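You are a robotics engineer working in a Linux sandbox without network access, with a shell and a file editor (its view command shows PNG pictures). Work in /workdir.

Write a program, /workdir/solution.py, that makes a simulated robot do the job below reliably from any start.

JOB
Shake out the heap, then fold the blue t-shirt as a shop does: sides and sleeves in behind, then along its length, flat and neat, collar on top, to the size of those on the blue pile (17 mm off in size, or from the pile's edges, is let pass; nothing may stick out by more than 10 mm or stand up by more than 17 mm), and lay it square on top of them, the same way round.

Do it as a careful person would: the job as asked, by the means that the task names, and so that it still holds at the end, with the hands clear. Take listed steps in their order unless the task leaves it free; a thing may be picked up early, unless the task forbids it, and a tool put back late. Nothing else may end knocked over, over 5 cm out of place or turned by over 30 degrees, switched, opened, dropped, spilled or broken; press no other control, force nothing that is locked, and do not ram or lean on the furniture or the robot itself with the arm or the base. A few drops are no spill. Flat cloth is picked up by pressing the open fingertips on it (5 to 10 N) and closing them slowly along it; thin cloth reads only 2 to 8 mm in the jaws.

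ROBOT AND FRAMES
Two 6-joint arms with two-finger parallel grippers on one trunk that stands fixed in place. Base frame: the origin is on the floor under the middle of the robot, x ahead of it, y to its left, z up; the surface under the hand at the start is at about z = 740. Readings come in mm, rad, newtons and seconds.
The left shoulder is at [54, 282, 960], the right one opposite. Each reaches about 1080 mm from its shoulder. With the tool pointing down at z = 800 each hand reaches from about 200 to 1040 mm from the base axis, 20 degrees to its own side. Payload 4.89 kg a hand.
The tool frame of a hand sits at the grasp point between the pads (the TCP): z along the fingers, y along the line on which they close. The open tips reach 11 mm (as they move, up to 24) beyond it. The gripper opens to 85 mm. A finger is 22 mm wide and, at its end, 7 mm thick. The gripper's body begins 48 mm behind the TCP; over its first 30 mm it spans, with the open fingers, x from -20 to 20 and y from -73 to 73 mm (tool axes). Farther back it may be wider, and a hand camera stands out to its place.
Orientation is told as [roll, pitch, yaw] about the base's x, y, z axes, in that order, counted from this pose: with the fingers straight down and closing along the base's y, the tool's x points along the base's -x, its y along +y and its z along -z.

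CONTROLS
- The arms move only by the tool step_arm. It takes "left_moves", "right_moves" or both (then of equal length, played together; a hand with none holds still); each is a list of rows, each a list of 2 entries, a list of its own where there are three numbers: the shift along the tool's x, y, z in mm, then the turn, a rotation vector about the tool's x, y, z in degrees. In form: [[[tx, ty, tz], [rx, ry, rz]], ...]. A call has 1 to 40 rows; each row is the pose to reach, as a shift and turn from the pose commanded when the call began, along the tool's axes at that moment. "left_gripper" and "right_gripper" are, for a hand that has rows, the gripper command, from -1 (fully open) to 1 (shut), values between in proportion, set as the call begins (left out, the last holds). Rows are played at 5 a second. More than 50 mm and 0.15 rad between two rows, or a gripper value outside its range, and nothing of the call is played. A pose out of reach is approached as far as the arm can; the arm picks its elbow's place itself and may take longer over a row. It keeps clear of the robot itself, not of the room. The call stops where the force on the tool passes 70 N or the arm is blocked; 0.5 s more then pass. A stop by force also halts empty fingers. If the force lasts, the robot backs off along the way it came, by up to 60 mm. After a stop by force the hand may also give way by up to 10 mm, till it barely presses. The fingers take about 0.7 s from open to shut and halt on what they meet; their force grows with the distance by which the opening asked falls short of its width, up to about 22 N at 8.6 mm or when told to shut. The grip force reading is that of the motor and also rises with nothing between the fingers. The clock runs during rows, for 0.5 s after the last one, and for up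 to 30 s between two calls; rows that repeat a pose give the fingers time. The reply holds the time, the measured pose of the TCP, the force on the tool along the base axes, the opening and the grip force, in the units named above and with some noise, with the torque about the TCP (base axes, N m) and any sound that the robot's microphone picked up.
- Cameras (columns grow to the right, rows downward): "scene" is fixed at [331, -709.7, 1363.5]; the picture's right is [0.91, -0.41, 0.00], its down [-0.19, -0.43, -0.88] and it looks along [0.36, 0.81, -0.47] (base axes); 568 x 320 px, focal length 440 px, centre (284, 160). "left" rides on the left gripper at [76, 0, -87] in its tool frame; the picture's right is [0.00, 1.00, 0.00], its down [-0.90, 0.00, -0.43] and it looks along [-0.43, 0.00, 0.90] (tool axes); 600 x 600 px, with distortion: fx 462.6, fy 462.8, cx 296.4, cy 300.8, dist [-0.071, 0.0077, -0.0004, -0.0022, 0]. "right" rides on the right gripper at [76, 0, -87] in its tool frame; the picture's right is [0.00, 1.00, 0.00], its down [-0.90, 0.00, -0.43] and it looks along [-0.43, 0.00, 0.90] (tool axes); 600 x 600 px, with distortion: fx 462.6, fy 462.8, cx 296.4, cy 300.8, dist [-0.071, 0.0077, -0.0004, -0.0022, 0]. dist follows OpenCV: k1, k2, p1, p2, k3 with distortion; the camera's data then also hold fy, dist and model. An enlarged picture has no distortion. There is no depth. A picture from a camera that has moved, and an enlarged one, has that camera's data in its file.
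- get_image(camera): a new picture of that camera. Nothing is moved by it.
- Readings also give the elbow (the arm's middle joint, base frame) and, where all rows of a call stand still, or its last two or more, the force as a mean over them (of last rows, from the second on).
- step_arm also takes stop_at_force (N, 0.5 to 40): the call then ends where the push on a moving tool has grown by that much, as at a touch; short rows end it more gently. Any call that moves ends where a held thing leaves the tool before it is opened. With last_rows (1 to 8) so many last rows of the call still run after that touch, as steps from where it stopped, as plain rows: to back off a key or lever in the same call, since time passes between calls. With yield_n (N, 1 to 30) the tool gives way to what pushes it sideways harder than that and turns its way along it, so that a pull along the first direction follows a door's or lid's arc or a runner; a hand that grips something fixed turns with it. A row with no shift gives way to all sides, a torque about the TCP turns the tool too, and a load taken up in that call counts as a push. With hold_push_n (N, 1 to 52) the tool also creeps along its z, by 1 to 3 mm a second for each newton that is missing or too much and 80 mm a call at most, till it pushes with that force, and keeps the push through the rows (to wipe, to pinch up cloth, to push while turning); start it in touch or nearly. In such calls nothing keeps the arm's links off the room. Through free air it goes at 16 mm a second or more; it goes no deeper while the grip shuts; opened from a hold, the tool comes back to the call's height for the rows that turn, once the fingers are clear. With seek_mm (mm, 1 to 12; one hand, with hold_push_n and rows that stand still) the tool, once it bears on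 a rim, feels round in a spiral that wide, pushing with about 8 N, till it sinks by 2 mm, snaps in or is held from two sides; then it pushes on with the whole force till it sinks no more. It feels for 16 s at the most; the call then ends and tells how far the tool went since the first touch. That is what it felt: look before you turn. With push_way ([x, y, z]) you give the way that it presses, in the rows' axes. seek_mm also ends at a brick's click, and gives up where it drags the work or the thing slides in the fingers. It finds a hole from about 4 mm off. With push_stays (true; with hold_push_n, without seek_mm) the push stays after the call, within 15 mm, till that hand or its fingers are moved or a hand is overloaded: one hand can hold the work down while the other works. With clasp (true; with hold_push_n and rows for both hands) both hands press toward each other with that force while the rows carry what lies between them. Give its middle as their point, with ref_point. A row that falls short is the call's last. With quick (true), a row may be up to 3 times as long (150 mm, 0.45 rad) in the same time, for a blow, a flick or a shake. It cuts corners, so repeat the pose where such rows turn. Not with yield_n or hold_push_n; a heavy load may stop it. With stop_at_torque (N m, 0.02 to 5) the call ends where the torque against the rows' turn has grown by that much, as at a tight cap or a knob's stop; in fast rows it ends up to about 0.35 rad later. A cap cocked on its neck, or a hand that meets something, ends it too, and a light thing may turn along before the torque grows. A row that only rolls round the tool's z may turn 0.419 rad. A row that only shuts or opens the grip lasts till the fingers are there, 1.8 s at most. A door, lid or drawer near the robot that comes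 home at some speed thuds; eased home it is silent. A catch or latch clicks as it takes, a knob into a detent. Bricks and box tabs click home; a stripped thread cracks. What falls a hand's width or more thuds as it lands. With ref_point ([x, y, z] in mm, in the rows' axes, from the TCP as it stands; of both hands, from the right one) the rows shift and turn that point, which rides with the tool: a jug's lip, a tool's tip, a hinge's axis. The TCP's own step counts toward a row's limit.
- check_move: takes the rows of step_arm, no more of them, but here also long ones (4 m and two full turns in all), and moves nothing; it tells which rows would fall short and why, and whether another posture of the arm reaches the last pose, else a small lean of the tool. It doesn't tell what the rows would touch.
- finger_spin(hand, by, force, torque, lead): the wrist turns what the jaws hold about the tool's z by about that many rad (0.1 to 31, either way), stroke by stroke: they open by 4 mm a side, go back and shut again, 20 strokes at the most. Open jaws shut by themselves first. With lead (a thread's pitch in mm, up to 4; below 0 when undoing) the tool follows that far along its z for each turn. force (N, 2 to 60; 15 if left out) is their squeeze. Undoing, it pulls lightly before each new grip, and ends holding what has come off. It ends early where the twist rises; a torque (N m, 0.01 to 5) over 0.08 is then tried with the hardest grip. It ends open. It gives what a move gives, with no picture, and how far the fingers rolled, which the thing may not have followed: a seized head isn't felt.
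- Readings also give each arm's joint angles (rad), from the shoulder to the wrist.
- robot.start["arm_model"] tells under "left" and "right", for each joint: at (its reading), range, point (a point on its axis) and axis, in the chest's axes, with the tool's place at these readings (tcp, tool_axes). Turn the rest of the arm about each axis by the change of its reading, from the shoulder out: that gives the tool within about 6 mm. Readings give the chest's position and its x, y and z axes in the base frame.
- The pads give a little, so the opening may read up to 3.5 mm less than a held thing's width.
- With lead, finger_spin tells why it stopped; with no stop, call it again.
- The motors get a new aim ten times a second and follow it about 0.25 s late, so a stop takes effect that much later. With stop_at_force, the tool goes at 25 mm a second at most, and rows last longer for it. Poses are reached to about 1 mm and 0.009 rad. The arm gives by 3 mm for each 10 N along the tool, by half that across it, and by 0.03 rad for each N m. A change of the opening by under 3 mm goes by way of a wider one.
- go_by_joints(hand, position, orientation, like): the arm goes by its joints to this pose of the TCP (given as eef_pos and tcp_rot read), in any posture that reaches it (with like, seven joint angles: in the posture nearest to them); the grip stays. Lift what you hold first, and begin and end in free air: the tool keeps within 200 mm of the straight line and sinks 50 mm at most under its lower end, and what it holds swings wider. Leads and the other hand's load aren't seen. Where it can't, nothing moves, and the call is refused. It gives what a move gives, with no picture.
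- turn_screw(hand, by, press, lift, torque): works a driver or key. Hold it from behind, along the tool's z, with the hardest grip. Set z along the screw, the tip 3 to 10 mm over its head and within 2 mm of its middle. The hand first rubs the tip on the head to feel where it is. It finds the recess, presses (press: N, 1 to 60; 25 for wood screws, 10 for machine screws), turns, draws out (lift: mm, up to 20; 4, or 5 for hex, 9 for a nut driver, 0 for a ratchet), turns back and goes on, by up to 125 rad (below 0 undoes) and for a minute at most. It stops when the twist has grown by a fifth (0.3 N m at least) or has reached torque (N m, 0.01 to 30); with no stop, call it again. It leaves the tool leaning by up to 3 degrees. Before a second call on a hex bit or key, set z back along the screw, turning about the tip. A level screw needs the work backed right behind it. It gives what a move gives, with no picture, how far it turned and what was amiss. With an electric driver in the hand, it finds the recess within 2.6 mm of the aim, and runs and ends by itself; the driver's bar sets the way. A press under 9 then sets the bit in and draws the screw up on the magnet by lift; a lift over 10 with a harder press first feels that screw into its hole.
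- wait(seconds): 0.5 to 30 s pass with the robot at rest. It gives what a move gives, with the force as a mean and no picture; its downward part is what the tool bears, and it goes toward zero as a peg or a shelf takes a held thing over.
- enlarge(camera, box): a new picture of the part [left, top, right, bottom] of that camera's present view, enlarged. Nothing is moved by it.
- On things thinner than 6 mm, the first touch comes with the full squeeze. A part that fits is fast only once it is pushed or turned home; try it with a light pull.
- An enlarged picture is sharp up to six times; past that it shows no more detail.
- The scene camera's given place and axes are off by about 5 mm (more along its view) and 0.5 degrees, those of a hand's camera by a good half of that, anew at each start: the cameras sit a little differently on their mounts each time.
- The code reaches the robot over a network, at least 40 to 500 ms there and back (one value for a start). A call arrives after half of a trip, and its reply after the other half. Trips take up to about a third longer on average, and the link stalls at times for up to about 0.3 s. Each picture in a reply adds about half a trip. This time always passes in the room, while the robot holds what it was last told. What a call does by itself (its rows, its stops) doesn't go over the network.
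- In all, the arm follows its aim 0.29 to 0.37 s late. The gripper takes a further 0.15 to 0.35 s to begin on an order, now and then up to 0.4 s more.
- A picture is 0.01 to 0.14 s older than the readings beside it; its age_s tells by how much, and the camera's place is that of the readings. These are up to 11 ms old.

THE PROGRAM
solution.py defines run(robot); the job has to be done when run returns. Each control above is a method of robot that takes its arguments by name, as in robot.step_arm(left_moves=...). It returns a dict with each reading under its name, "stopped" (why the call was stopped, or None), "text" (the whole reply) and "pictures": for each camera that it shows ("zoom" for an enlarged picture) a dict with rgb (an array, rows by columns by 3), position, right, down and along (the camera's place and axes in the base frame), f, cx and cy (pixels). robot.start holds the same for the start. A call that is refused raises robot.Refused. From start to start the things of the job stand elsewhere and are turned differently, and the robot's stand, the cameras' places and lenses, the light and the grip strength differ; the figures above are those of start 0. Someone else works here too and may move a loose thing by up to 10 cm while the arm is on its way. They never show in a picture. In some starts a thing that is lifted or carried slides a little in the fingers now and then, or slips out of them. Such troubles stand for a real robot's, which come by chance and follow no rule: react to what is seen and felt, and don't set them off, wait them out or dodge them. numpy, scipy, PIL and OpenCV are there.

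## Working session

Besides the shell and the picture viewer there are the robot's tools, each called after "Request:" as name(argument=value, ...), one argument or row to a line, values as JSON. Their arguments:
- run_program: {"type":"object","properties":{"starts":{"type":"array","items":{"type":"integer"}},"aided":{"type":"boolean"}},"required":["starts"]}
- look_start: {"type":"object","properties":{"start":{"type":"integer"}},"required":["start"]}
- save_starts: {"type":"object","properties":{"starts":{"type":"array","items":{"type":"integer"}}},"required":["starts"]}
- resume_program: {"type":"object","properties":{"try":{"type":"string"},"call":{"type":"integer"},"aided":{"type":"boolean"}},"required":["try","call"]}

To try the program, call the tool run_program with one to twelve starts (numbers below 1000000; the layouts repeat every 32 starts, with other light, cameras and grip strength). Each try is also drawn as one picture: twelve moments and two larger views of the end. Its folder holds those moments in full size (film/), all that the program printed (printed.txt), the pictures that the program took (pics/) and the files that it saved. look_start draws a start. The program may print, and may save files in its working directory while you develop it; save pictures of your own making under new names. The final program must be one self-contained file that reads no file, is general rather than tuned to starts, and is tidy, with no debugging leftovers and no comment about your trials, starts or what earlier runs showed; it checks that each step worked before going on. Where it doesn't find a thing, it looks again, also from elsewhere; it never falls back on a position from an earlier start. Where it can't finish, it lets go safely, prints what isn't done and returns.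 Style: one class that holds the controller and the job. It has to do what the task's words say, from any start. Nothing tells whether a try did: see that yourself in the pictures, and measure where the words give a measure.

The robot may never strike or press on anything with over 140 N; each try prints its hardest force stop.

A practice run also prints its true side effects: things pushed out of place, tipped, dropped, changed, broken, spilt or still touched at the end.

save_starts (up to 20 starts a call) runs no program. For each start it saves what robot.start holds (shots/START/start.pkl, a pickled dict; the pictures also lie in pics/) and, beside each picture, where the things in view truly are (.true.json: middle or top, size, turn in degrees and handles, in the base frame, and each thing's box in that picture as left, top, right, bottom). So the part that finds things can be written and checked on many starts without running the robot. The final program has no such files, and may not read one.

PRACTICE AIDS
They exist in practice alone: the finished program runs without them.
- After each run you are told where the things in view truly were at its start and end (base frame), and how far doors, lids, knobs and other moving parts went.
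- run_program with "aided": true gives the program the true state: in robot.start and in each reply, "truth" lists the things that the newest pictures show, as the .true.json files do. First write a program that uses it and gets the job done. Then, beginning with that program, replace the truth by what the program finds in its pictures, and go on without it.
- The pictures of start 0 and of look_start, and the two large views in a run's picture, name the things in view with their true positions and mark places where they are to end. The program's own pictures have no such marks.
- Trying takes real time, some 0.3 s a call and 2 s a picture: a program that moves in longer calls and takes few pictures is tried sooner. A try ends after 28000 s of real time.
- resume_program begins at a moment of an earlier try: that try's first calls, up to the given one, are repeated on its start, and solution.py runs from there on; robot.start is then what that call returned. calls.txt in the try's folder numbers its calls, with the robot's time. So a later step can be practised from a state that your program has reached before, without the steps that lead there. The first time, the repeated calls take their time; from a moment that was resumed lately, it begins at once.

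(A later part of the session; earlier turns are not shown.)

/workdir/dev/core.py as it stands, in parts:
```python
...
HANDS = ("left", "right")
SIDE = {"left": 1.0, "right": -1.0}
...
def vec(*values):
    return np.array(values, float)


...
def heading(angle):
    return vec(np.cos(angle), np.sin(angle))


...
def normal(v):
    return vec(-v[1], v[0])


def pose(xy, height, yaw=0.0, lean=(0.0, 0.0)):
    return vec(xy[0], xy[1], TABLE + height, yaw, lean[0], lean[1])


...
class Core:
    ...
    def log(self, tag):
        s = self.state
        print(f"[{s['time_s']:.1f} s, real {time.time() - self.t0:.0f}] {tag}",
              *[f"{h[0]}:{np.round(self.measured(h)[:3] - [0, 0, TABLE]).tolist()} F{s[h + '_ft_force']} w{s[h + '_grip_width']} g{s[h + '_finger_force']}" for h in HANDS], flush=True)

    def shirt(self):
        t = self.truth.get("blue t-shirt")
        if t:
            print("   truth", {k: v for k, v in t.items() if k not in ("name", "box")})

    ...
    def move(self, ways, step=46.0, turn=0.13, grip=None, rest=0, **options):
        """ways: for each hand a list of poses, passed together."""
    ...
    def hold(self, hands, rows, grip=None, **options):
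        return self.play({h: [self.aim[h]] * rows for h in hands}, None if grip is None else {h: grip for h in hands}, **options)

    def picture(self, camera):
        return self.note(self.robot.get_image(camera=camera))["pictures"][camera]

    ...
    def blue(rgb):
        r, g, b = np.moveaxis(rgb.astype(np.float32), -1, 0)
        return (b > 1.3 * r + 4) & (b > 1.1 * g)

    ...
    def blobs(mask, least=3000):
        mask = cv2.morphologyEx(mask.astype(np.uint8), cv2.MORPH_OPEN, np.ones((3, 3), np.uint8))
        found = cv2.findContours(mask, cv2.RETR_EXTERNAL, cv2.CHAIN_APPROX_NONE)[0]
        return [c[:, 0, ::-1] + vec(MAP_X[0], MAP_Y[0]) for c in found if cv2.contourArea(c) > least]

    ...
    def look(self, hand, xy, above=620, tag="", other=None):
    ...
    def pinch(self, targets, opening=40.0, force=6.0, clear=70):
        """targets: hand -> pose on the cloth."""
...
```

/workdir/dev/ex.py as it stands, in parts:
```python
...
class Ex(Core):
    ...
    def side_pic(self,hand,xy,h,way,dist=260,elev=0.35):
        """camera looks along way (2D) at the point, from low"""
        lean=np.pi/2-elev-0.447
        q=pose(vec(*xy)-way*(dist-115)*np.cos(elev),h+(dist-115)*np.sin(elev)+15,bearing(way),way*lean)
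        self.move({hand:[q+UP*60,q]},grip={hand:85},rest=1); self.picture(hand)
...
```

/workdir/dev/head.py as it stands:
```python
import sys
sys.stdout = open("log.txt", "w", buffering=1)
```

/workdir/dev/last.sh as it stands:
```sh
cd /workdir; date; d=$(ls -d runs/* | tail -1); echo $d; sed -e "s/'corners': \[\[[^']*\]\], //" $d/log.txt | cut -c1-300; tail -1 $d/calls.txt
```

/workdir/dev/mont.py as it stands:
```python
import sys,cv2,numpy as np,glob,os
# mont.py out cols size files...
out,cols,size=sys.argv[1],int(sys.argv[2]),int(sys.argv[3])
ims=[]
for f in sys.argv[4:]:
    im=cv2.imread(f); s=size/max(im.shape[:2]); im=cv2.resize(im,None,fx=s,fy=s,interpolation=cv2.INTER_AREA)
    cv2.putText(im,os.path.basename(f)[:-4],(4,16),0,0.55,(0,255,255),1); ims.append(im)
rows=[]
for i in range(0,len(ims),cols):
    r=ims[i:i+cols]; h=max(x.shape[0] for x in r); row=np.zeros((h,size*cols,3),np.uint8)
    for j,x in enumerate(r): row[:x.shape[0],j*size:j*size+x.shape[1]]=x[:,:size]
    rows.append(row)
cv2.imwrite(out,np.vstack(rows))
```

View /workdir/start0/pics/000_scene.png

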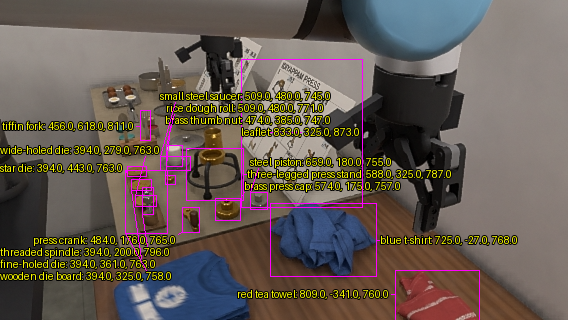

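```bash
cd /workdir; ls runs/006_start0 runs/007_start9 runs/008_start9; cat start0/pics/000_scene.json; cat shots/0/pics/000_scene.true.json | head -120; python3 dev/mont.py view/a.png 3 520 runs/006_start9/top*.png runs/007_start9/top*.png runs/008_start9/top*.png runs/009_start9/top*png
```

```text
runs/006_start0:
calls.txt
film
film.png
log.txt
pics
printed.txt
solution.py
top01_heap.png
top02_line1.png
top03_line2.png
top04_diag.png
top05_open.png

runs/007_start9:
calls.txt
film
film.png
log.txt
pics
printed.txt
solution.py
top01_flat.png

runs/008_start9:
calls.txt
film
film.png
log.txt
pics
printed.txt
solution.py
top01_sleeve.png
top02_hem.png
top03_two.png
{"position": [331.0, -709.7, 1363.5], "right": [0.9118, -0.4107, 0.0], "down": [-0.192, -0.4262, -0.884], "along": [0.3631, 0.806, -0.4674], "f": 439.6, "cx": 284.0, "cy": 160.0, "age_s": 0.043}{"time_s": 0.0, "things": [{"name": "blue t-shirt", "centre": [725.0, -27.0, 768.0], "corners": [[639.0, 56.0, 753.0], [704.0, -137.0, 751.0], [839.0, -82.0, 747.0], [735.0, 72.0, 778.0]], "top_z": 813.0, "own_corners": [[663.0, -6.0, 742.0], [687.0, -94.0, 742.0], [716.0, -123.0, 741.0], [686.0, 58.0, 741.0]], "lies_open": 0.2, "neck": [824.0, -53.0, 742.0], "box": [270, 203, 376, 276]}, {"name": "three-legged press stand", "centre": [588.0, 325.0, 787.0], "size": [150.0, 159.0, 94.0], "yaw": -90.0, "tilt": 0, "foot_top_z": [740.0, 834.0], "box": [186, 148, 243, 200]}, {"name": "brass press cap", "centre": [574.0, 175.0, 757.0], "size": [60.0, 60.0, 34.0], "yaw": 90.0, "tilt": 0, "foot_top_z": [740.0, 774.0], "box": [215, 198, 240, 220]}, {"name": "steel piston", "centre": [659.0, 180.0, 755.0], "size": [44.0, 44.0, 30.0], "yaw": 90.0, "tilt": 0, "foot_top_z": [740.0, 770.0], "box": [250, 192, 267, 209]}, {"name": "leaflet",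 "centre": [833.0, 325.0, 873.0], "size": [420.0, 193.0, 265.0], "yaw": -90.0, "tilt": 0, "foot_top_z": [740.0, 1005.0], "box": [241, 59, 362, 207]}, {"name": "press crank", "centre": [484.0, 176.0, 765.0], "size": [93.0, 24.0, 50.0], "yaw": -90.0, "tilt": 0, "foot_top_z": [740.0, 790.0], "box": [182, 207, 199, 232]}, {"name": "threaded spindle", "centre": [394.0, 200.0, 796.0], "size": [24.0, 24.0, 97.0], "yaw": 90.0, "tilt": 0, "foot_top_z": [748.0, 845.0], "box": [142, 187, 153, 214]}, {"name": "brass thumb nut", "centre": [474.0, 385.0, 747.0], "size": [25.0, 25.0, 15.0], "yaw": 90.0, "tilt": 0, "foot_top_z": [740.0, 755.0], "box": [165, 175, 175, 184]}, {"name": "wide-holed die", "centre": [394.0, 279.0, 763.0], "size": [51.0, 51.0, 3.0], "yaw": 90.0, "tilt": 0, "foot_top_z": [762.0, 765.0], "box": [135, 195, 156, 206]}, {"name": "rice dough roll", "centre": [509.0, 480.0, 771.0], "size": [41.0, 41.0, 55.0], "yaw": 90.0, "tilt": 0, "foot_top_z": [744.0, 799.0], "box": [166, 145, 182, 166]}, {"name": "fine-holed die", "centre": [394.0, 361.0, 763.0], "size": [51.0, 51.0, 3.0], "yaw": 90.0, "tilt": 0, "foot_top_z": [762.0, 765.0], "box": [131, 179, 151, 190]}, {"name": "wooden die board", "centre": [394.0, 325.0, 758.0], "size": [300.0, 60.0, 36.0], "yaw": -90.0, "tilt": 0, "foot_top_z": [740.0, 776.0], "box": [125, 170, 167, 233]}, {"name": "small steel saucer", "centre": [509.0, 480.0, 745.0], "size": [86.0, 82.0, 10.0], "yaw": 90.0, "tilt": 0, "foot_top_z": [740.0, 750.0], "box": [160, 156, 190, 170]}, {"name": "star die", "centre": [394.0, 443.0, 763.0], "size": [51.0, 51.0, 3.0], "yaw": 90.0, "tilt": 0, "foot_top_z": [762.0, 765.0], "box": [127, 166, 146, 176]}, {"name": "red tea towel", "centre": [809.0, -341.0, 760.0], "corners": [[767.0, -450.0, 759.0], [822.0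, -477.0, 757.0], [863.0, -201.0, 756.0], [818.0, -196.0, 741.0]], "top_z": 794.0, "own_corners": [[735.0, -352.0, 741.0], [830.0, -455.0, 741.0], [864.0, -275.0, 767.0], [818.0, -196.0, 741.0]], "lies_open": 0.19, "box": [395, 270, 479, 320]}, {"name": "tiffin fork", "centre": [456.0, 618.0, 811.0], "size": [3.0, 22.0, 130.0], "yaw": -90.0, "tilt": 2, "foot_top_z": [746.0, 876.0], "box": [140, 110, 150, 140]}]}
```

View /workdir/view/a.png

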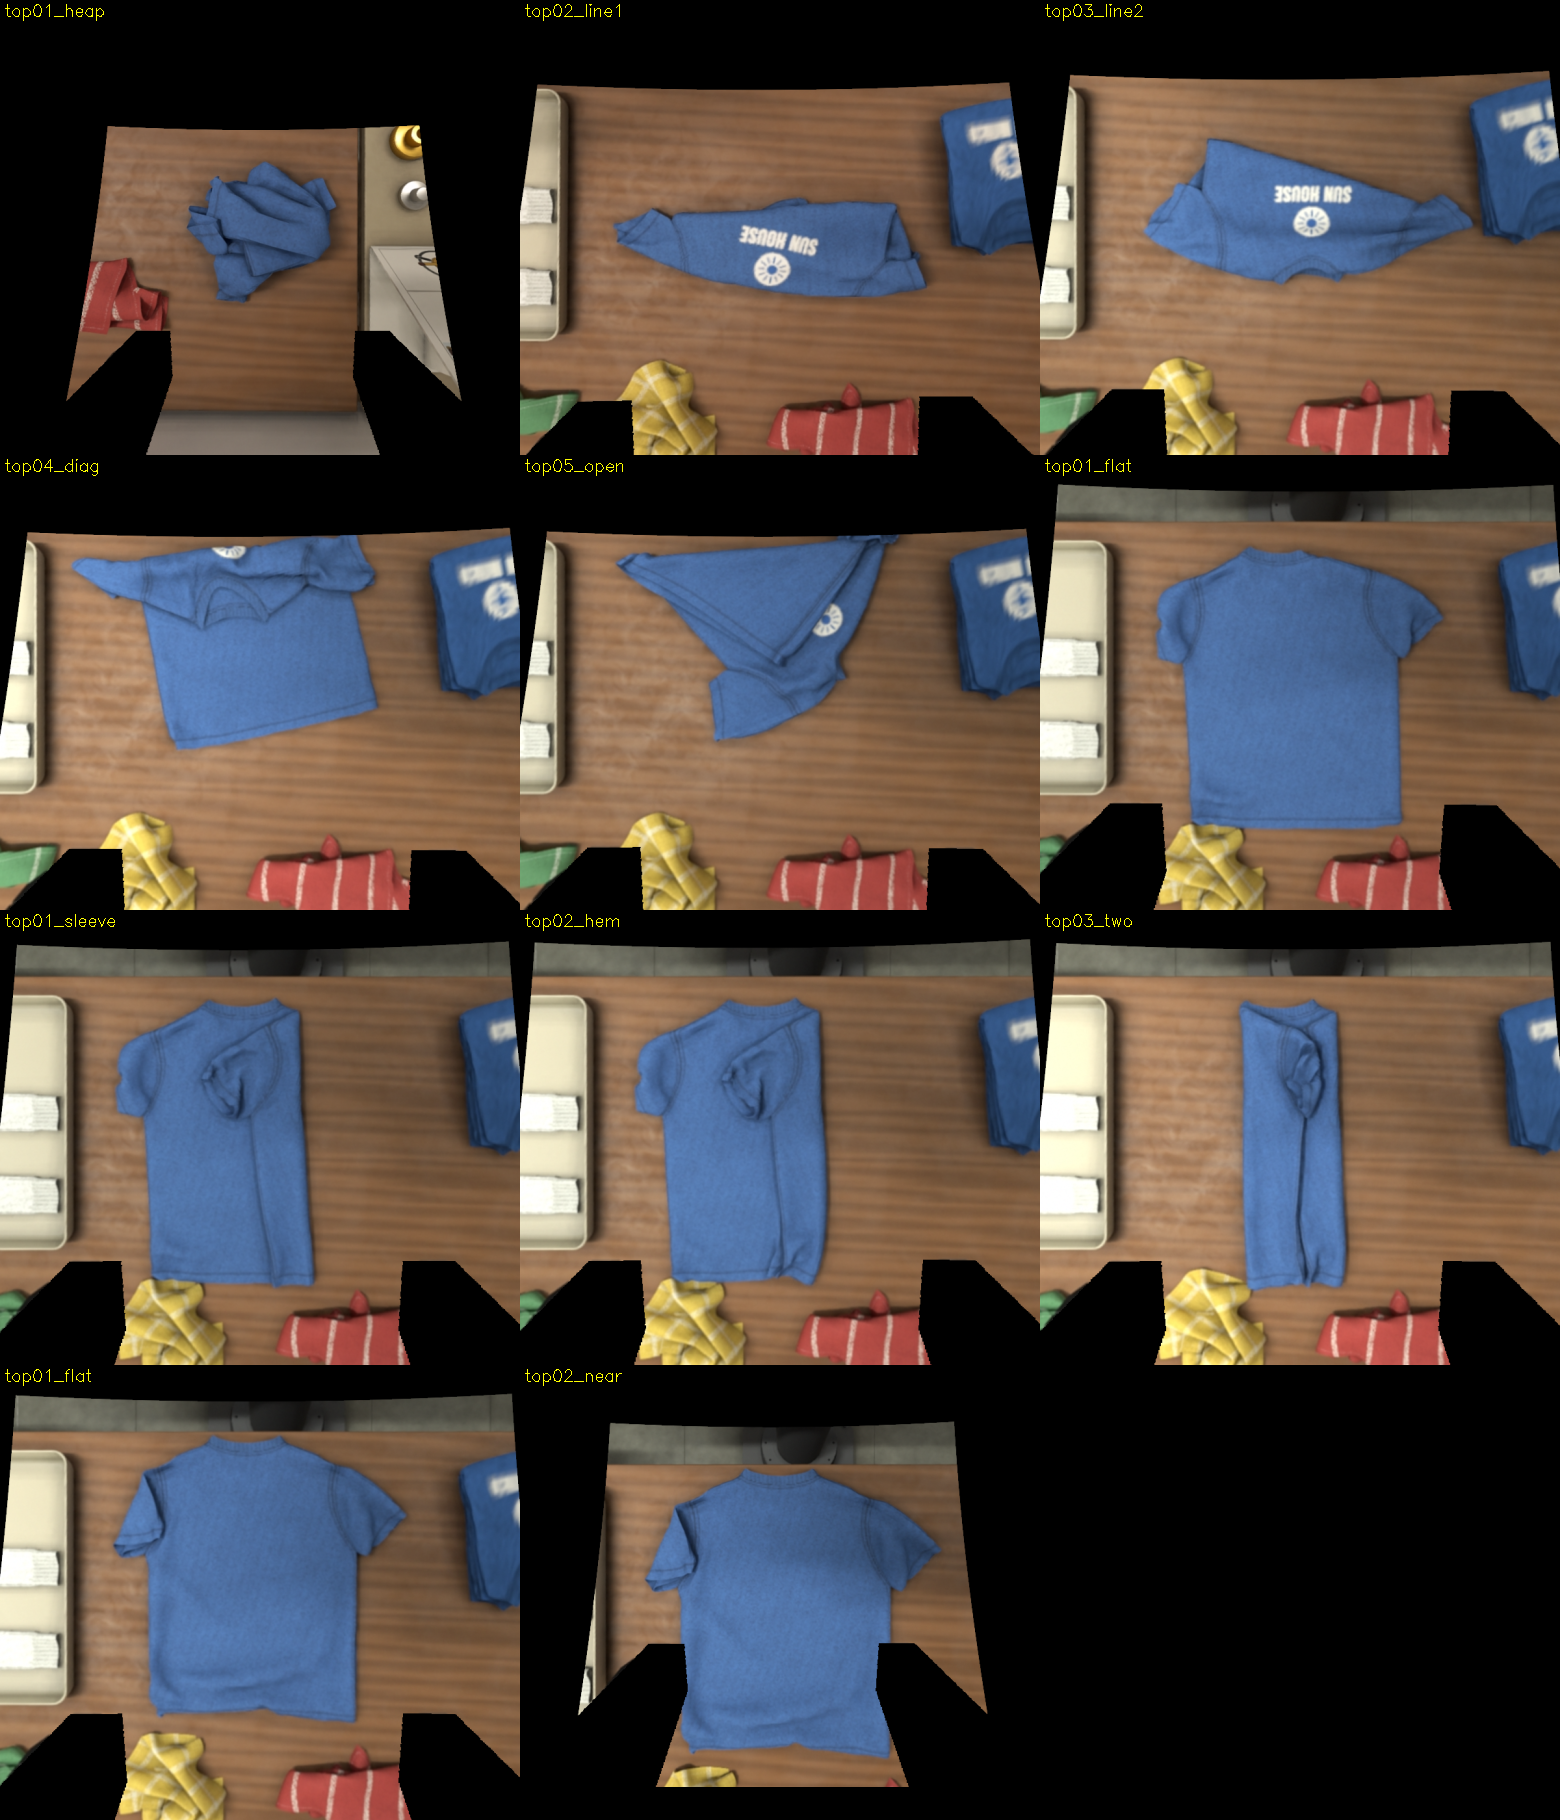

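```bash
cd /workdir; for r in 007 009 008; do sed -e "s/'corners': \[\[[^']*\]\], //" runs/${r}_start9/log.txt | cut -c1-260; done; python3 - <<'E'
import cv2
a=cv2.imread('runs/009_start9/top02_near.png'); print(a.shape)
a=cv2.resize(a[180:700,130:690],None,fx=2,fy=2,interpolation=cv2.INTER_CUBIC)
cv2.imwrite('view/a.png',a)
E
```

```text
[112.4 s, real 13] pressed l:[536.0, 158.0, 3.0] F[-0.4, 0.0, 0.8] w36.3 g0.0 r:[594.0, -120.0, 1.0] F[0.4, 0.2, 3.2] w36.1 g0.5
[114.4 s, real 26] shut l:[536.0, 158.0, 2.0] F[-1.3, 0.6, 6.8] w3.0 g38.2 r:[594.0, -120.0, 2.0] F[-1.2, 1.0, 7.6] w2.4 g37.9
[118.3 s, real 54] up l:[328.0, 86.0, 469.0] F[-1.4, -0.3, -1.0] w3.0 g37.9 r:[329.0, -183.0, 466.0] F[0.2, -0.1, -0.4] w2.4 g38.1
[120.1 s, real 64] shaken l:[329.0, 87.0, 488.0] F[0.5, -0.2, -0.1] w3.0 g37.4 r:[329.0, -187.0, 488.0] F[0.4, -0.6, -1.1] w2.4 g37.5
   truth {'centre': [327.0, -63.0, 1017.0], 'top_z': 1247.0, 'own_corners': [[329.0, 101.0, 1228.0], [330.0, -200.0, 1237.0], [347.0, -215.0, 898.0], [359.0, 124.0, 900.0]], 'lies_open': 0.15, 'neck': [333.0, -74.0, 821.0]}
[124.4 s, real 89] down l:[704.0, 90.0, 6.0] F[-0.3, 0.2, -0.1] w3.0 g37.5 r:[703.0, -189.0, 4.0] F[-0.2, -0.1, 0.7] w2.4 g37.5
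[127.2 s, real 106] laid l:[723.0, 91.0, 85.0] F[-0.8, -0.7, 0.8] w36.5 g0.1 r:[726.0, -191.0, 86.0] F[-0.3, -0.1, 0.0] w36.2 g0.2
   truth {'centre': [499.0, -65.0, 745.0], 'top_z': 777.0, 'own_corners': [[717.0, 104.0, 742.0], [714.0, -206.0, 751.0], [420.0, -235.0, 747.0], [402.0, 153.0, 750.0]], 'lies_open': 0.92, 'neck': [305.0, -77.0, 745.0]}
[131.2 s, real 111] end l:[432.0, 500.0, 396.0] F[0.0, -0.5, 0.4] w85.0 g0.0 r:[509.0, -48.0, 494.0] F[-0.4, -0.7, 0.8] w85.2 g0.0
[139.7 s, real 16] pressed l:[334.0, 58.0, 2.0] F[0.3, 0.4, 1.0] w32.4 g0.0 r:[345.0, -208.0, 1.0] F[-0.8, -0.2, 6.8] w32.9 g0.6
[141.7 s, real 33] shut l:[334.0, 58.0, 2.0] F[0.2, 0.0, 5.2] w2.0 g37.9 r:[345.0, -208.0, 2.0] F[1.0, 1.6, 5.8] w2.6 g37.8
[144.9 s, real 54] up l:[639.0, 58.0, 435.0] F[-0.2, -0.1, 0.0] w2.0 g37.8 r:[641.0, -196.0, 433.0] F[0.3, -0.5, 0.4] w2.6 g37.7
[146.8 s, real 62] shaken l:[641.0, 60.0, 476.0] F[-0.8, -0.6, 0.1] w2.0 g37.4 r:[642.0, -200.0, 475.0] F[0.3, 0.4, -0.5] w2.6 g38.2
   truth {'centre': [643.0, -65.0, 1053.0], 'top_z': 1228.0, 'own_corners': [[695.0, 78.0, 833.0], [655.0, -212.0, 836.0], [677.0, -255.0, 1131.0], [643.0, 137.0, 1140.0]], 'lies_open': 0.17, 'neck': [601.0, -73.0, 1201.0]}
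   truth {'centre': [603.0, -65.0, 834.0], 'top_z': 979.0, 'own_corners': [[725.0, 87.0, 743.0], [687.0, -198.0, 742.0], [620.0, -240.0, 882.0], [577.0, 127.0, 884.0]], 'lies_open': 0.39, 'neck': [531.0, -73.0, 957.0]}
[152.3 s, real 98] down l:[315.0, 61.0, 6.0] F[-1.0, -0.8, -0.8] w2.0 g37.9 r:[316.0, -201.0, 7.0] F[0.7, 0.3, -1.0] w2.6 g38.2
[155.1 s, real 108] laid l:[295.0, 61.0, 86.0] F[-0.8, 0.5, 0.6] w32.2 g0.1 r:[295.0, -200.0, 87.0] F[-0.1, -0.2, -0.2] w32.5 g0.1
   truth {'centre': [472.0, -64.0, 745.0], 'top_z': 766.0, 'own_corners': [[699.0, 92.0, 750.0], [681.0, -204.0, 743.0], [409.0, -210.0, 752.0], [384.0, 157.0, 750.0]], 'lies_open': 0.9, 'neck': [273.0, -73.0, 742.0]}
   truth {'centre': [472.0, -64.0, 745.0], 'top_z': 766.0, 'own_corners': [[699.0, 92.0, 750.0], [681.0, -204.0, 743.0], [409.0, -210.0, 752.0], [384.0, 157.0, 750.0]], 'lies_open': 0.9, 'neck': [273.0, -73.0, 742.0]}
[162.2 s, real 119] end l:[430.0, 502.0, 397.0] F[-0.3, -0.3, -0.4] w85.4 g0.1 r:[422.0, -70.0, 303.0] F[-0.8, -0.3, -1.3] w84.6 g0.1
[136.3 s, real 12] pressed l:[432.0, 500.0, 396.0] F[0.3, 0.0, 0.3] w85.2 g0.1 r:[403.0, 152.0, 1.0] F[-0.8, -0.6, 4.4] w36.3 g0.4
[137.9 s, real 21] shut l:[432.0, 500.0, 396.0] F[-0.7, 0.0, 0.5] w85.2 g0.0 r:[404.0, 152.0, 2.0] F[-0.2, -1.5, 7.6] w2.3 g37.4
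[141.5 s, real 45] over l:[432.0, 500.0, 396.0] F[0.7, -0.1, -0.4] w85.2 g0.0 r:[409.0, -117.0, 11.0] F[-1.1, 0.2, 1.4] w2.3 g37.9
   truth {'centre': [499.0, -98.0, 746.0], 'top_z': 776.0, 'own_corners': [[725.0, -27.0, 760.0], [714.0, -206.0, 751.0], [420.0, -235.0, 747.0], [406.0, -121.0, 757.0]], 'lies_open': 0.7, 'neck': [302.0, -78.0, 742.0]}
[152.8 s, real 77] pressed l:[427.0, 500.0, 401.0] F[-0.8, 0.3, -0.2] w85.2 g0.1 r:[713.0, -30.0, 3.0] F[-1.4, -0.4, 5.7] w36.2 g0.2
[155.2 s, real 92] shut l:[427.0, 500.0, 401.0] F[0.1, -0.3, -0.1] w85.2 g0.1 r:[714.0, -29.0, 4.0] F[0.8, 1.9, 6.0] w2.5 g28.7
[157.2 s, real 103] over l:[428.0, 500.0, 401.0] F[0.1, 0.0, 1.0] w85.2 g0.1 r:[700.0, -51.0, 9.0] F[0.2, 0.0, 0.7] w2.5 g27.9
   truth {'centre': [499.0, -100.0, 746.0], 'top_z': 776.0, 'own_corners': [[709.0, -54.0, 764.0], [716.0, -206.0, 751.0], [420.0, -235.0, 747.0], [408.0, -121.0, 757.0]], 'lies_open': 0.69, 'neck': [302.0, -78.0, 742.0]}
[172.4 s, real 132] pressed l:[412.0, -259.0, 4.0] F[0.2, 1.3, 2.7] w36.6 g0.2 r:[697.0, -210.0, 1.0] F[-0.8, -0.1, 7.5] w36.8 g0.8
[174.2 s, real 143] shut l:[412.0, -259.0, 4.0] F[0.5, 1.2, 5.5] w3.5 g37.4 r:[697.0, -209.0, 2.0] F[0.5, 1.5, 5.8] w2.6 g38.3
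[177.7 s, real 168] over l:[410.0, -36.0, 14.0] F[0.4, -0.9, 2.5] w3.5 g37.9 r:[700.0, -60.0, 12.0] F[-0.5, -1.2, 0.7] w2.6 g38.1
   truth {'centre': [502.0, -63.0, 749.0], 'top_z': 787.0, 'own_corners': [[721.0, -36.0, 766.0], [719.0, -47.0, 758.0], [421.0, -59.0, 759.0], [409.0, -117.0, 755.0]], 'lies_open': 0.43, 'neck': [304.0, -81.0, 742.0]}
[186.5 s, real 197] end l:[433.0, 498.0, 401.0] F[0.2, -0.5, 0.2] w85.3 g0.1 r:[513.0, -50.0, 492.0] F[0.4, -0.1, 0.8] w85.1 g0.1
(650, 800, 3)
```

View /workdir/view/a.png

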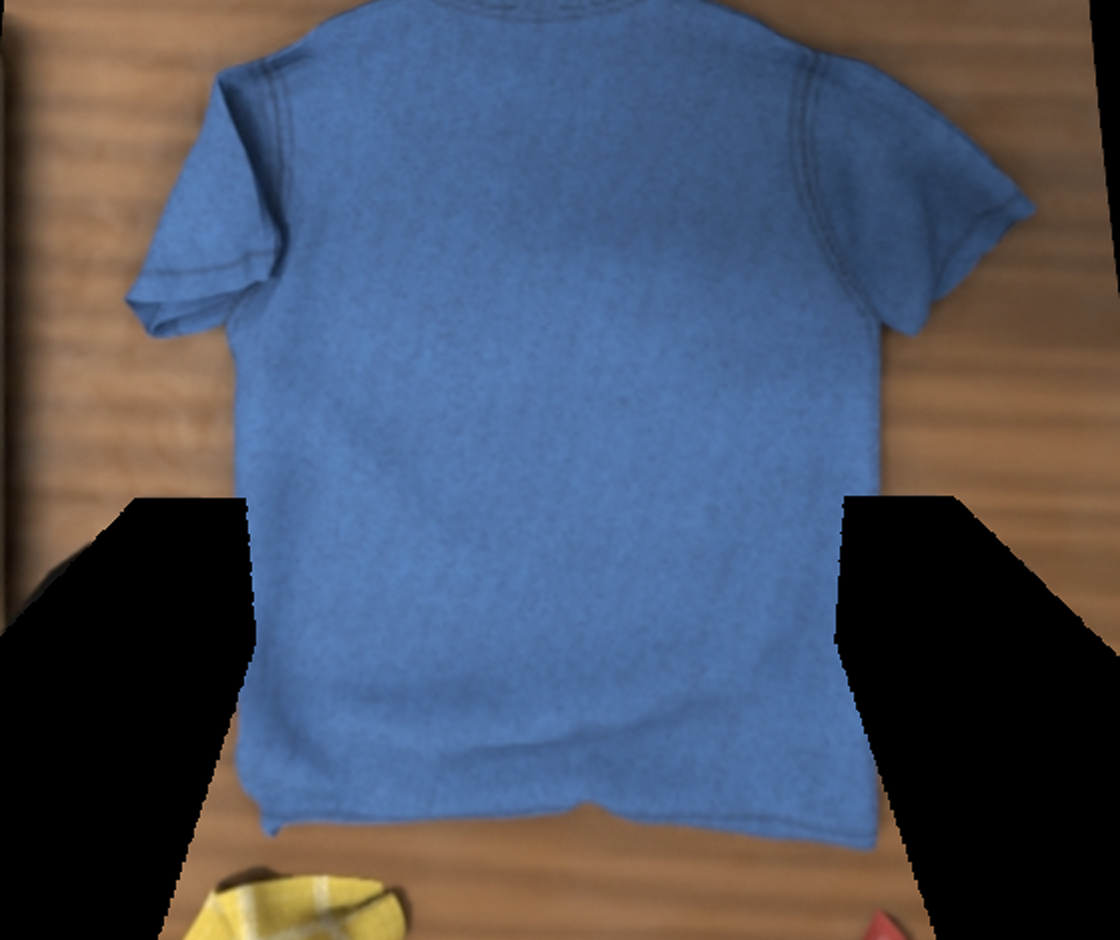

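```bash
cd /workdir; cat > dev/e8.py <<'E'
class Exp(Ex):
    def run(self):
        self.move({'right':[pose((400,-250),300)]})
        a,b=vec(322,-8),vec(314,-124)
        T={'left':pose(a,0,-np.pi/2,(0,-0.2)),'right':pose(b,0,np.pi/2,(0,0.2))}
        for h in T: T[h][2]+=2
        self.pinch(T,opening=40)
        P=vec(404,347); way=heading(np.radians(13))
        half=57
        def both(c,ang,z,tilt=0):
            n=normal(heading(ang))
            return {h:pose(c+n*SIDE[h]*half,z,ang-SIDE[h]*np.pi/2,-n*SIDE[h]*0.2+heading(ang)*tilt) for h in HANDS}
        def go(W,**k): self.move({h:[w[h] for w in W] for h in HANDS},grip={h:0 for h in HANDS},**k)
        go([both(vec(370,-64),0,130),both(vec(500,-62),0,290),both(vec(620,-60),0,400),both(vec(620,-60),0,480)]); self.log('up')
        self.picture('scene'); self.shirt()
        A=np.radians(13)
        def at(s,z,t=0): return both(P+way*s,A,41+z,t)
        go([at(120,440)],rest=4); self.log('over'); self.picture('scene'); self.picture('left'); self.shirt()
        go([at(120,385),at(60,350),at(-20,285)],step=20,rest=2); self.log('landing'); self.picture('scene');self.picture('left'); self.shirt()
        go([at(-110,190)],step=25,rest=2); self.log('back'); self.picture('scene');self.picture('left'); self.picture('right'); self.shirt()
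        go([at(-60,175,-0.2),at(10,130,-0.4),at(60,70,-0.6),at(82,22,-0.6)],step=25,rest=2); self.log('down'); self.picture('scene'); self.shirt()
        self.hold(HANDS,1,grip=24)
        self.move({h:[at(115,30,-0.6)[h],at(130,110,-0.6)[h]] for h in HANDS},step=[15,40])
        self.look('left',(410,347),400,tag='pile',other=pose((430,-300),400))
        self.picture('scene')
        self.side_pic('left',(404,347),50,heading(-1.4))
        self.shirt()
        self.log('end')
def run(robot):
    Exp(robot).run()
E
cat dev/head.py dev/core.py dev/ex.py dev/e8.py > solution.py
```

```text
(no output)
```

Request:
resume_program(
  try="runs/008_start9",
  call=85,
  aided=true,
)

```text
start 9: the program ran to its end; ended at 229 s after 25 calls; force stops 0; side effects: none; picture: runs/011_start9/film.png
truly, at the start (base frame, mm): blue t-shirt middle [711.0, 397.0, 768.0], its own corners (two of the hem, then the upper outer ends) [[652.0, 425.0, 742.0], [665.0, 334.0, 742.0], [690.0, 302.0, 741.0], [682.0, 485.0, 741.0]], the middle of its top edge [806.0, 360.0, 742.0], 20% lying open; threaded spindle middle [394.0, 650.0, 796.0], turned 90.0 degrees; press crank middle [484.0, 626.0, 765.0], turned -90.0 degrees; brass press cap middle [574.0, 625.0, 757.0], turned 90.0 degrees; steel piston middle [659.0, 630.0, 755.0], turned 90.0 degrees; three-legged press stand middle [588.0, 775.0, 787.0], turned -90.0 degrees; wide-holed die middle [394.0, 729.0, 763.0], turned 90.0 degrees; folded blue t-shirt middle [419.0, 328.0, 771.0], turned -80.0 degrees; folded blue t-shirt middle [430.0, 340.0, 750.0], turned -83.0 degrees; wooden die board middle [394.0, 775.0, 758.0], turned -90.0 degrees; red tea towel middle [809.0, 108.0, 760.0],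 its own corners [[735.0, 98.0, 741.0], [830.0, -5.0, 741.0], [864.0, 175.0, 767.0], [818.0, 254.0, 741.0]], 19% lying open; leaflet middle [833.0, 775.0, 873.0], turned -90.0 degrees; yellow napkin middle [802.0, -177.0, 760.0], its own corners [[786.0, -108.0, 741.0], [845.0, -205.0, 741.0], [843.0, -266.0, 741.0], [718.0, -153.0, 741.0]], 23% lying open
truly, at the end (base frame, mm): blue t-shirt middle [449.0, 247.0, 777.0], its own corners (two of the hem, then the upper outer ends) [[563.0, 296.0, 750.0], [564.0, 238.0, 756.0], [439.0, 191.0, 747.0], [454.0, 203.0, 776.0]], the middle of its top edge [532.0, 232.0, 773.0], 23% lying open; folded blue t-shirt middle [404.0, 347.0, 771.0], turned -77.0 degrees; folded blue t-shirt middle [420.0, 354.0, 750.0], turned -82.0 degrees; press crank middle [484.0, 626.0, 765.0], turned -90.0 degrees; threaded spindle middle [394.0, 650.0, 796.0], turned 90.0 degrees; wooden die board middle [394.0, 775.0, 758.0], turned -90.0 degrees; white sock middle [432.0, -481.0, 748.0], its own corners (two of the hem, then the upper outer ends) [[345.0, -579.0, 751.0], [481.0, -516.0, 749.0], [491.0, -357.0, 750.0], [440.0, -357.0, 751.0]], the middle of its top edge [417.0, -492.0, 748.0], 100% lying open; cream laundry tray middle [479.0, -472.0, 757.0], turned -90.0 degrees; white sock middle [557.0, -481.0, 748.0], its own corners (two of the hem, then the upper outer ends) [[470.0, -578.0, 751.0], [607.0, -515.0, 749.0], [616.0, -357.0, 749.0], [565.0, -357.0, 751.0]], the middle of its top edge [543.0, -492.0, 748.0], 100% lying open
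```

```bash
source /workdir/dev/last.sh; ls $d/pics; python3 dev/mont.py view/a.png 4 440 $d/pics/*.png $d/top*.png
```

```text
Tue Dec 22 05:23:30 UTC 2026
runs/011_start9
[194.5 s, real 22] pressed l:[319.0, -6.0, 3.0] F[-0.7, 0.7, 3.0] w40.0 g0.0 r:[312.0, -123.0, 3.0] F[0.0, -0.4, 2.6] w40.4 g0.1
[196.3 s, real 48] shut l:[320.0, -6.0, 4.0] F[1.6, -0.3, 5.1] w2.4 g37.9 r:[313.0, -123.0, 5.0] F[0.4, 1.0, 7.5] w3.1 g37.0
[200.0 s, real 80] up l:[620.0, -2.0, 477.0] F[0.3, -0.1, -1.1] w2.4 g37.9 r:[622.0, -117.0, 476.0] F[0.6, 0.5, -0.1] w3.1 g38.3
   truth {'centre': [626.0, -63.0, 1038.0], 'top_z': 1230.0, 'own_corners': [[631.0, -50.0, 818.0], [624.0, -48.0, 815.0], [654.0, -110.0, 1082.0], [620.0, -112.0, 1130.0]], 'lies_open': 0.07, 'neck': [614.0, -78.0, 1215.0]}
   off left 94 ['right hand out of reach, approached as far as the arm can: row 8 (row 8: joint 3 at its end (1 is at the shoulder); short by 47.0 mm and 0.017 rad)', 'stops so far: 1, the hardest at 70 N']
   off right 130 ['right hand out of reach, approached as far as the arm can: row 8 (row 8: joint 3 at its end (1 is at the shoulder); short by 47.0 mm and 0.017 rad)', 'stops so far: 1, the hardest at 70 N']
[202.6 s, real 97] over l:[533.0, 338.0, 481.0] F[1.6, -8.6, -1.2] w2.4 g37.5 r:[559.0, 191.0, 475.0] F[-1.2, 8.4, -0.3] w3.1 g38.0
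   truth {'centre': [556.0, 256.0, 1041.0], 'top_z': 1232.0, 'own_corners': [[567.0, 276.0, 826.0], [588.0, 231.0, 814.0], [579.0, 178.0, 1085.0], [560.0, 224.0, 1136.0]], 'lies_open': 0.08, 'neck': [548.0, 238.0, 1216.0]}
   off left 85 ['stops so far: 1, the hardest at 70 N']
   off right 122 ['stops so far: 1, the hardest at 70 N']
[206.7 s, real 130] landing l:[393.0, 315.0, 323.0] F[1.5, -7.8, 1.0] w2.4 g37.5 r:[420.0, 167.0, 321.0] F[-1.8, 8.2, -0.2] w3.1 g38.2
   truth {'centre': [450.0, 245.0, 899.0], 'top_z': 1074.0, 'own_corners': [[564.0, 295.0, 749.0], [561.0, 232.0, 755.0], [454.0, 165.0, 930.0], [426.0, 204.0, 982.0]], 'lies_open': 0.19, 'neck': [408.0, 214.0, 1060.0]}
   off left 80 ['stops so far: 1, the hardest at 70 N']
   off right 117 ['stops so far: 1, the hardest at 70 N']
[209.5 s, real 159] back l:[305.0, 300.0, 230.0] F[1.6, -8.5, -0.1] w2.4 g38.0 r:[332.0, 152.0, 227.0] F[-1.2, 8.2, -0.8] w3.1 g37.8
   truth {'centre': [398.0, 238.0, 836.0], 'top_z': 981.0, 'own_corners': [[563.0, 297.0, 751.0], [564.0, 233.0, 757.0], [373.0, 152.0, 837.0], [347.0, 192.0, 890.0]], 'lies_open': 0.28, 'neck': [320.0, 199.0, 966.0]}
   off left 88 ['stops so far: 1, the hardest at 70 N']
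   off right 127 ['stops so far: 1, the hardest at 70 N']
[214.1 s, real 205] down l:[492.0, 335.0, 61.0] F[1.5, -8.9, 0.4] w2.4 g37.6 r:[520.0, 185.0, 58.0] F[-1.6, 9.5, -0.6] w3.1 g37.4
   truth {'centre': [450.0, 248.0, 778.0], 'top_z': 825.0, 'own_corners': [[563.0, 296.0, 750.0], [565.0, 233.0, 758.0], [439.0, 191.0, 748.0], [456.0, 204.0, 776.0]], 'lies_open': 0.23, 'neck': [507.0, 232.0, 800.0]}
   off left 88 ['stops so far: 1, the hardest at 70 N']
   off right 127 ['stops so far: 1, the hardest at 70 N']
   off left 88 ['stops so far: 1, the hardest at 70 N']
   off right 137 ['stops so far: 1, the hardest at 70 N']
   off left 85 ['stops so far: 1, the hardest at 70 N']
   off right 125 ['stops so far: 1, the hardest at 70 N']
   truth {'centre': [449.0, 247.0, 777.0], 'top_z': 825.0, 'own_corners': [[563.0, 296.0, 750.0], [564.0, 238.0, 756.0], [439.0, 191.0, 747.0], [454.0, 203.0, 776.0]], 'lies_open': 0.23, 'neck': [532.0, 232.0, 773.0]}
   off left 84 ['stops so far: 1, the hardest at 70 N']
   truth {'centre': [449.0, 247.0, 777.0], 'top_z': 825.0, 'own_corners': [[563.0, 296.0, 750.0], [564.0, 238.0, 756.0], [439.0, 191.0, 747.0], [454.0, 203.0, 776.0]], 'lies_open': 0.23, 'neck': [532.0, 232.0, 773.0]}
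[229.2 s, real 260] end l:[405.0, 401.0, 113.0] F[-0.2, -0.7, 0.4] w84.9 g0.0 r:[416.0, -424.0, 394.0] F[0.9, -0.6, -0.2] w84.7 g0.0
110 229.3 s get_image
114_right.json
114_right.png
121_scene.json
121_scene.png
123_scene.json
123_scene.png
124_left.json
124_left.png
126_scene.json
126_scene.png
127_left.json
127_left.png
129_scene.json
129_scene.png
130_left.json
130_left.png
131_right.json
131_right.png
133_scene.json
133_scene.png
137_left.json
137_left.png
138_scene.json
138_scene.png
140_left.json
140_left.png
```

View /workdir/view/a.png

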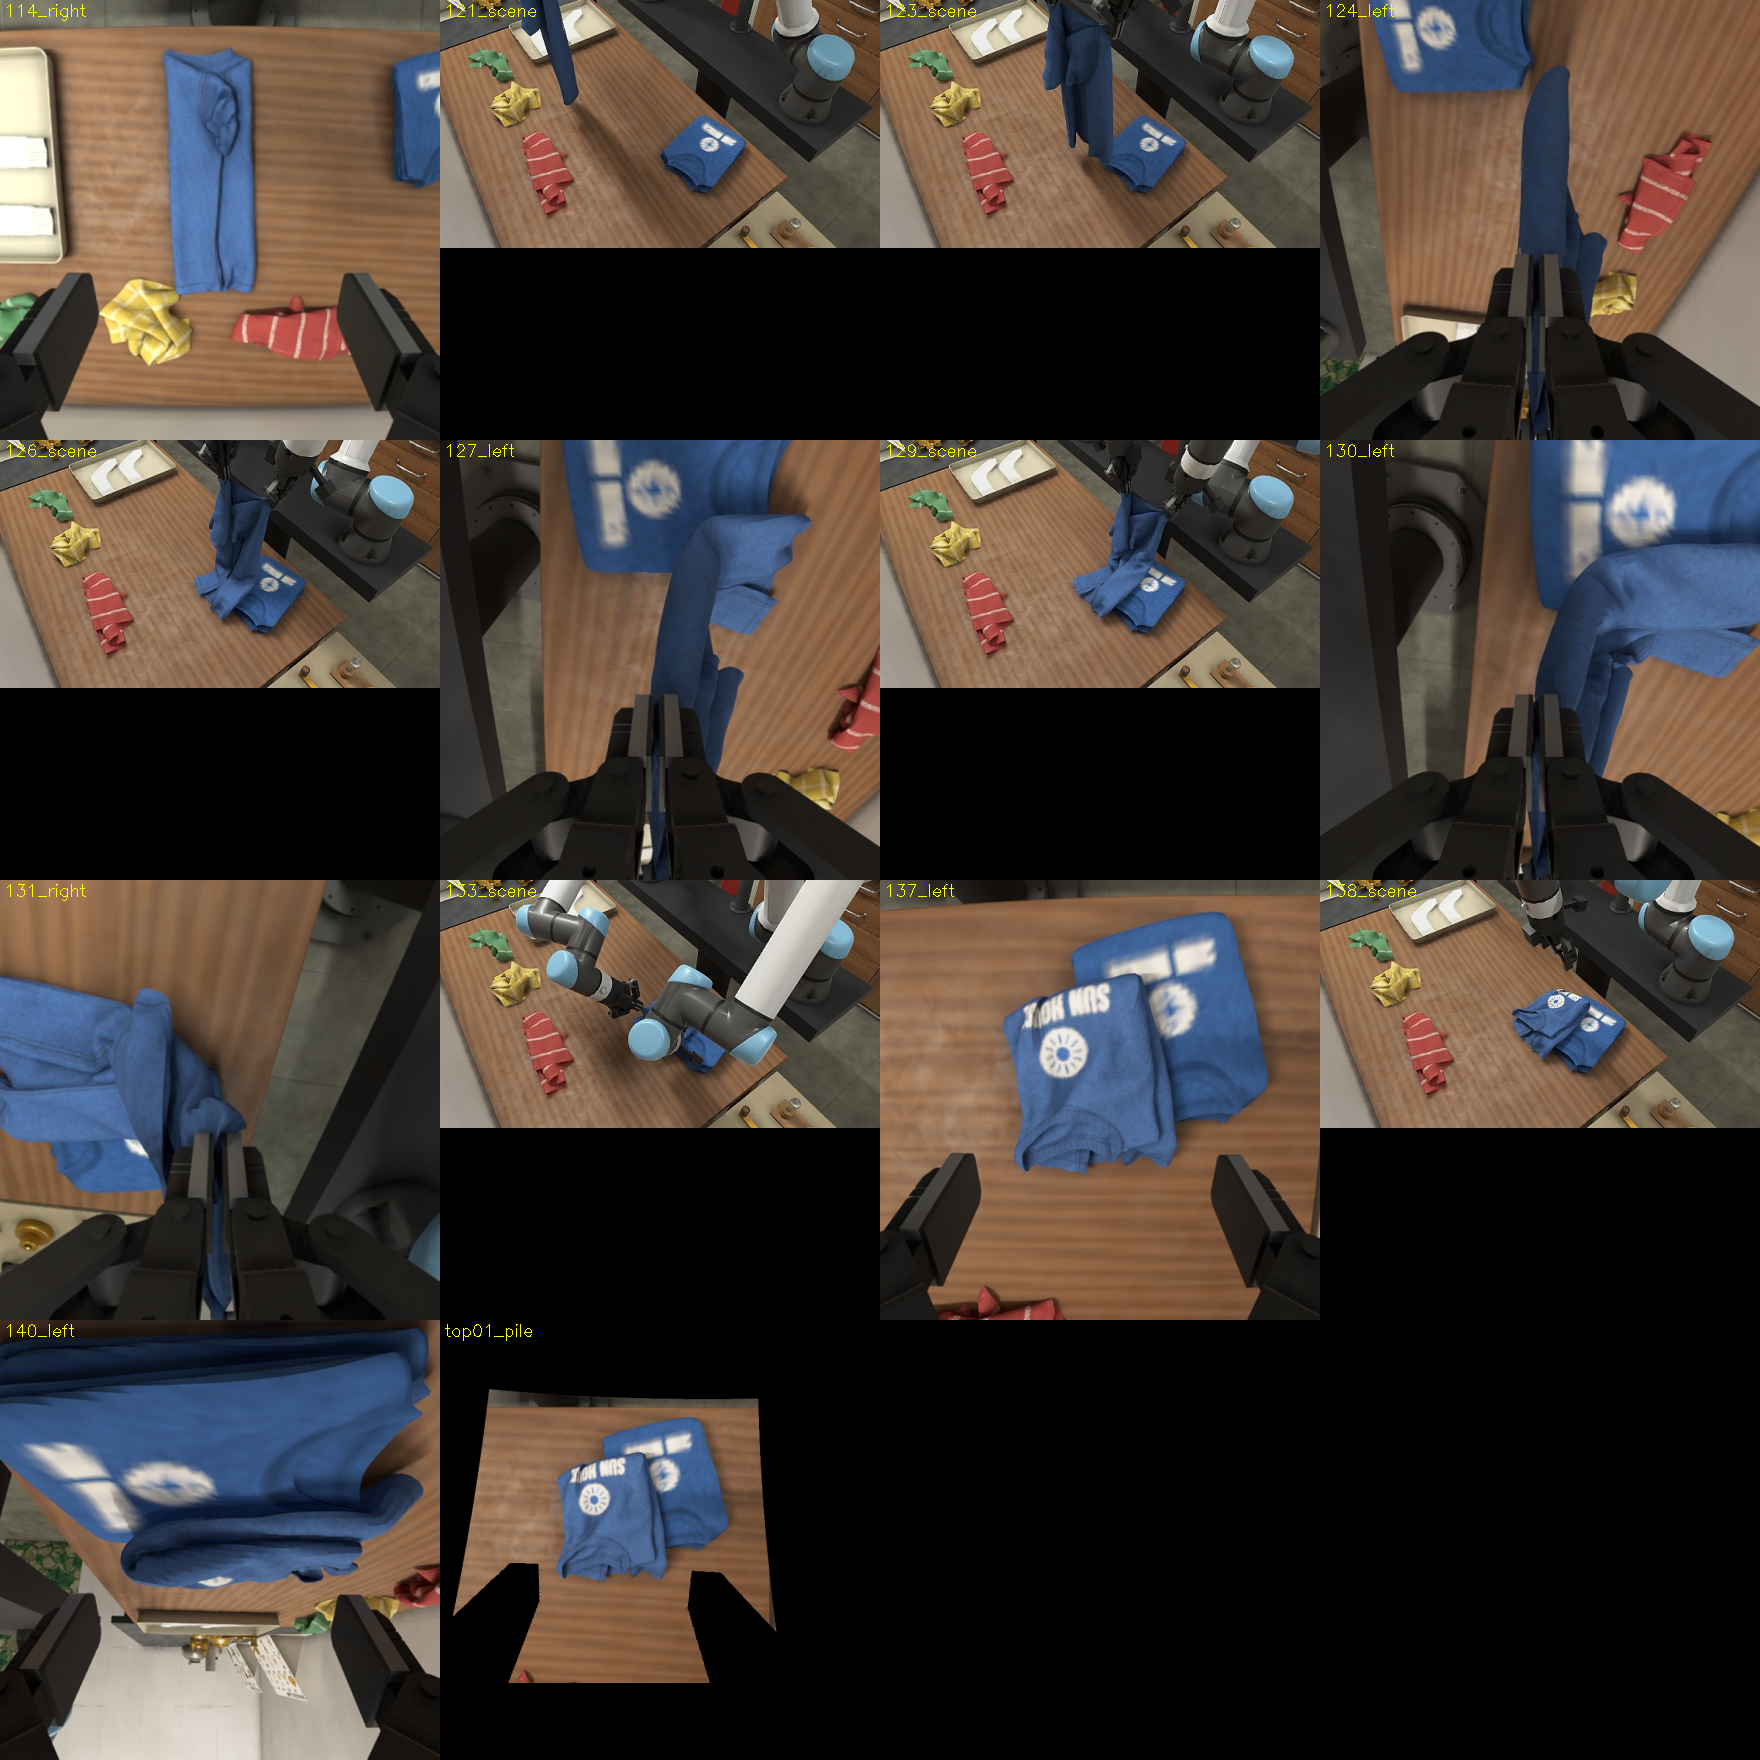

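```bash
cd /workdir; cat > dev/e9.py <<'E'
class Exp(Ex):
    def run(self):
        self.move({'right':[pose((600,-250),300)]})
        half=58
        def both(c,ang,z,tilt=0):
            n=normal(heading(ang))
            return {h:pose(c+n*SIDE[h]*half,z,ang-SIDE[h]*np.pi/2,-n*SIDE[h]*0.2+heading(ang)*tilt) for h in HANDS}
        def go(W,**k): self.move({h:[w[h] for w in W] for h in HANDS},grip={h:0 for h in HANDS},**k)
        A=0.03
        self.pinch(both(vec(712,-55),A,3),opening=34)
        go([both(vec(690,-56),A,60),both(vec(600,-59),A,150,-0.15),both(vec(500,-62),A,165,-0.3),both(vec(400,-65),A,110,-0.5),both(vec(330,-67),A,30,-0.6)],step=30,rest=1); self.log('over')
        self.picture('left')
        self.hold(HANDS,1,grip=24)
        self.move({h:[both(vec(295,-67),A,34,-0.6)[h],both(vec(290,-67),A,120,-0.3)[h]] for h in HANDS},step=[15,40])
        rgb,_=self.look('right',(420,-60),430,tag='half',other=pose((430,400),400))
        self.picture('scene')
        o=min(self.blobs(self.blue(rgb)),key=lambda c:np.linalg.norm(c.mean(0)-[420,-60]))
        far=o[:,0].max(); mid=o[o[:,0]>far-40]; y=(mid[:,1].min()+mid[:,1].max())/2
        print('fold',far,y,o.min(0),o.max(0))
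        self.move({'right':[pose((430,-450),350)]})
        yaw=-np.pi/2+A
        F=vec(far-16,y)
        self.pinch({'left':pose(F,10,yaw)},opening=50)
        self.move({'left':[pose(F-[25,0],80,yaw),pose(F-[110,0],185,yaw),pose(F-[170,0],260,yaw)]},step=35,grip={'left':0},rest=1); self.log('up'); self.picture('scene'); self.picture('left'); self.shirt()
        P=vec(404,347); B=np.radians(13); way=heading(B)
        def at(s,z,t=0): return pose(P+way*s,z,B-np.pi/2,-way*t)
        self.move({'left':[pose((520,100),270,B-np.pi/2),at(150,260),at(140,215)]},step=35,rest=2); self.log('beyond'); self.picture('scene'); self.picture('left'); self.shirt()
        self.move({'left':[at(50,200,0.15),at(-10,160,0.3)]},step=25,rest=1); self.picture('scene'); self.picture('left'); self.shirt()
        self.move({'left':[at(-55,110,0.5),at(-88,58,0.6)]},step=20,rest=1); self.log('down'); self.picture('scene'); self.shirt()
        self.hold(['left'],1,grip=36)
        self.move({'left':[at(-125,70,0.6),at(-130,150,0.3)]},step=[15,40])
        self.look('left',(410,347),400,tag='pile')
        self.picture('scene')
        self.side_pic('left',(404,347),50,heading(-1.4))
        self.shirt()
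        self.log('end')
def run(robot):
    Exp(robot).run()
E
cat dev/head.py dev/core.py dev/ex.py dev/e9.py > solution.py
```

```text
(no output)
```

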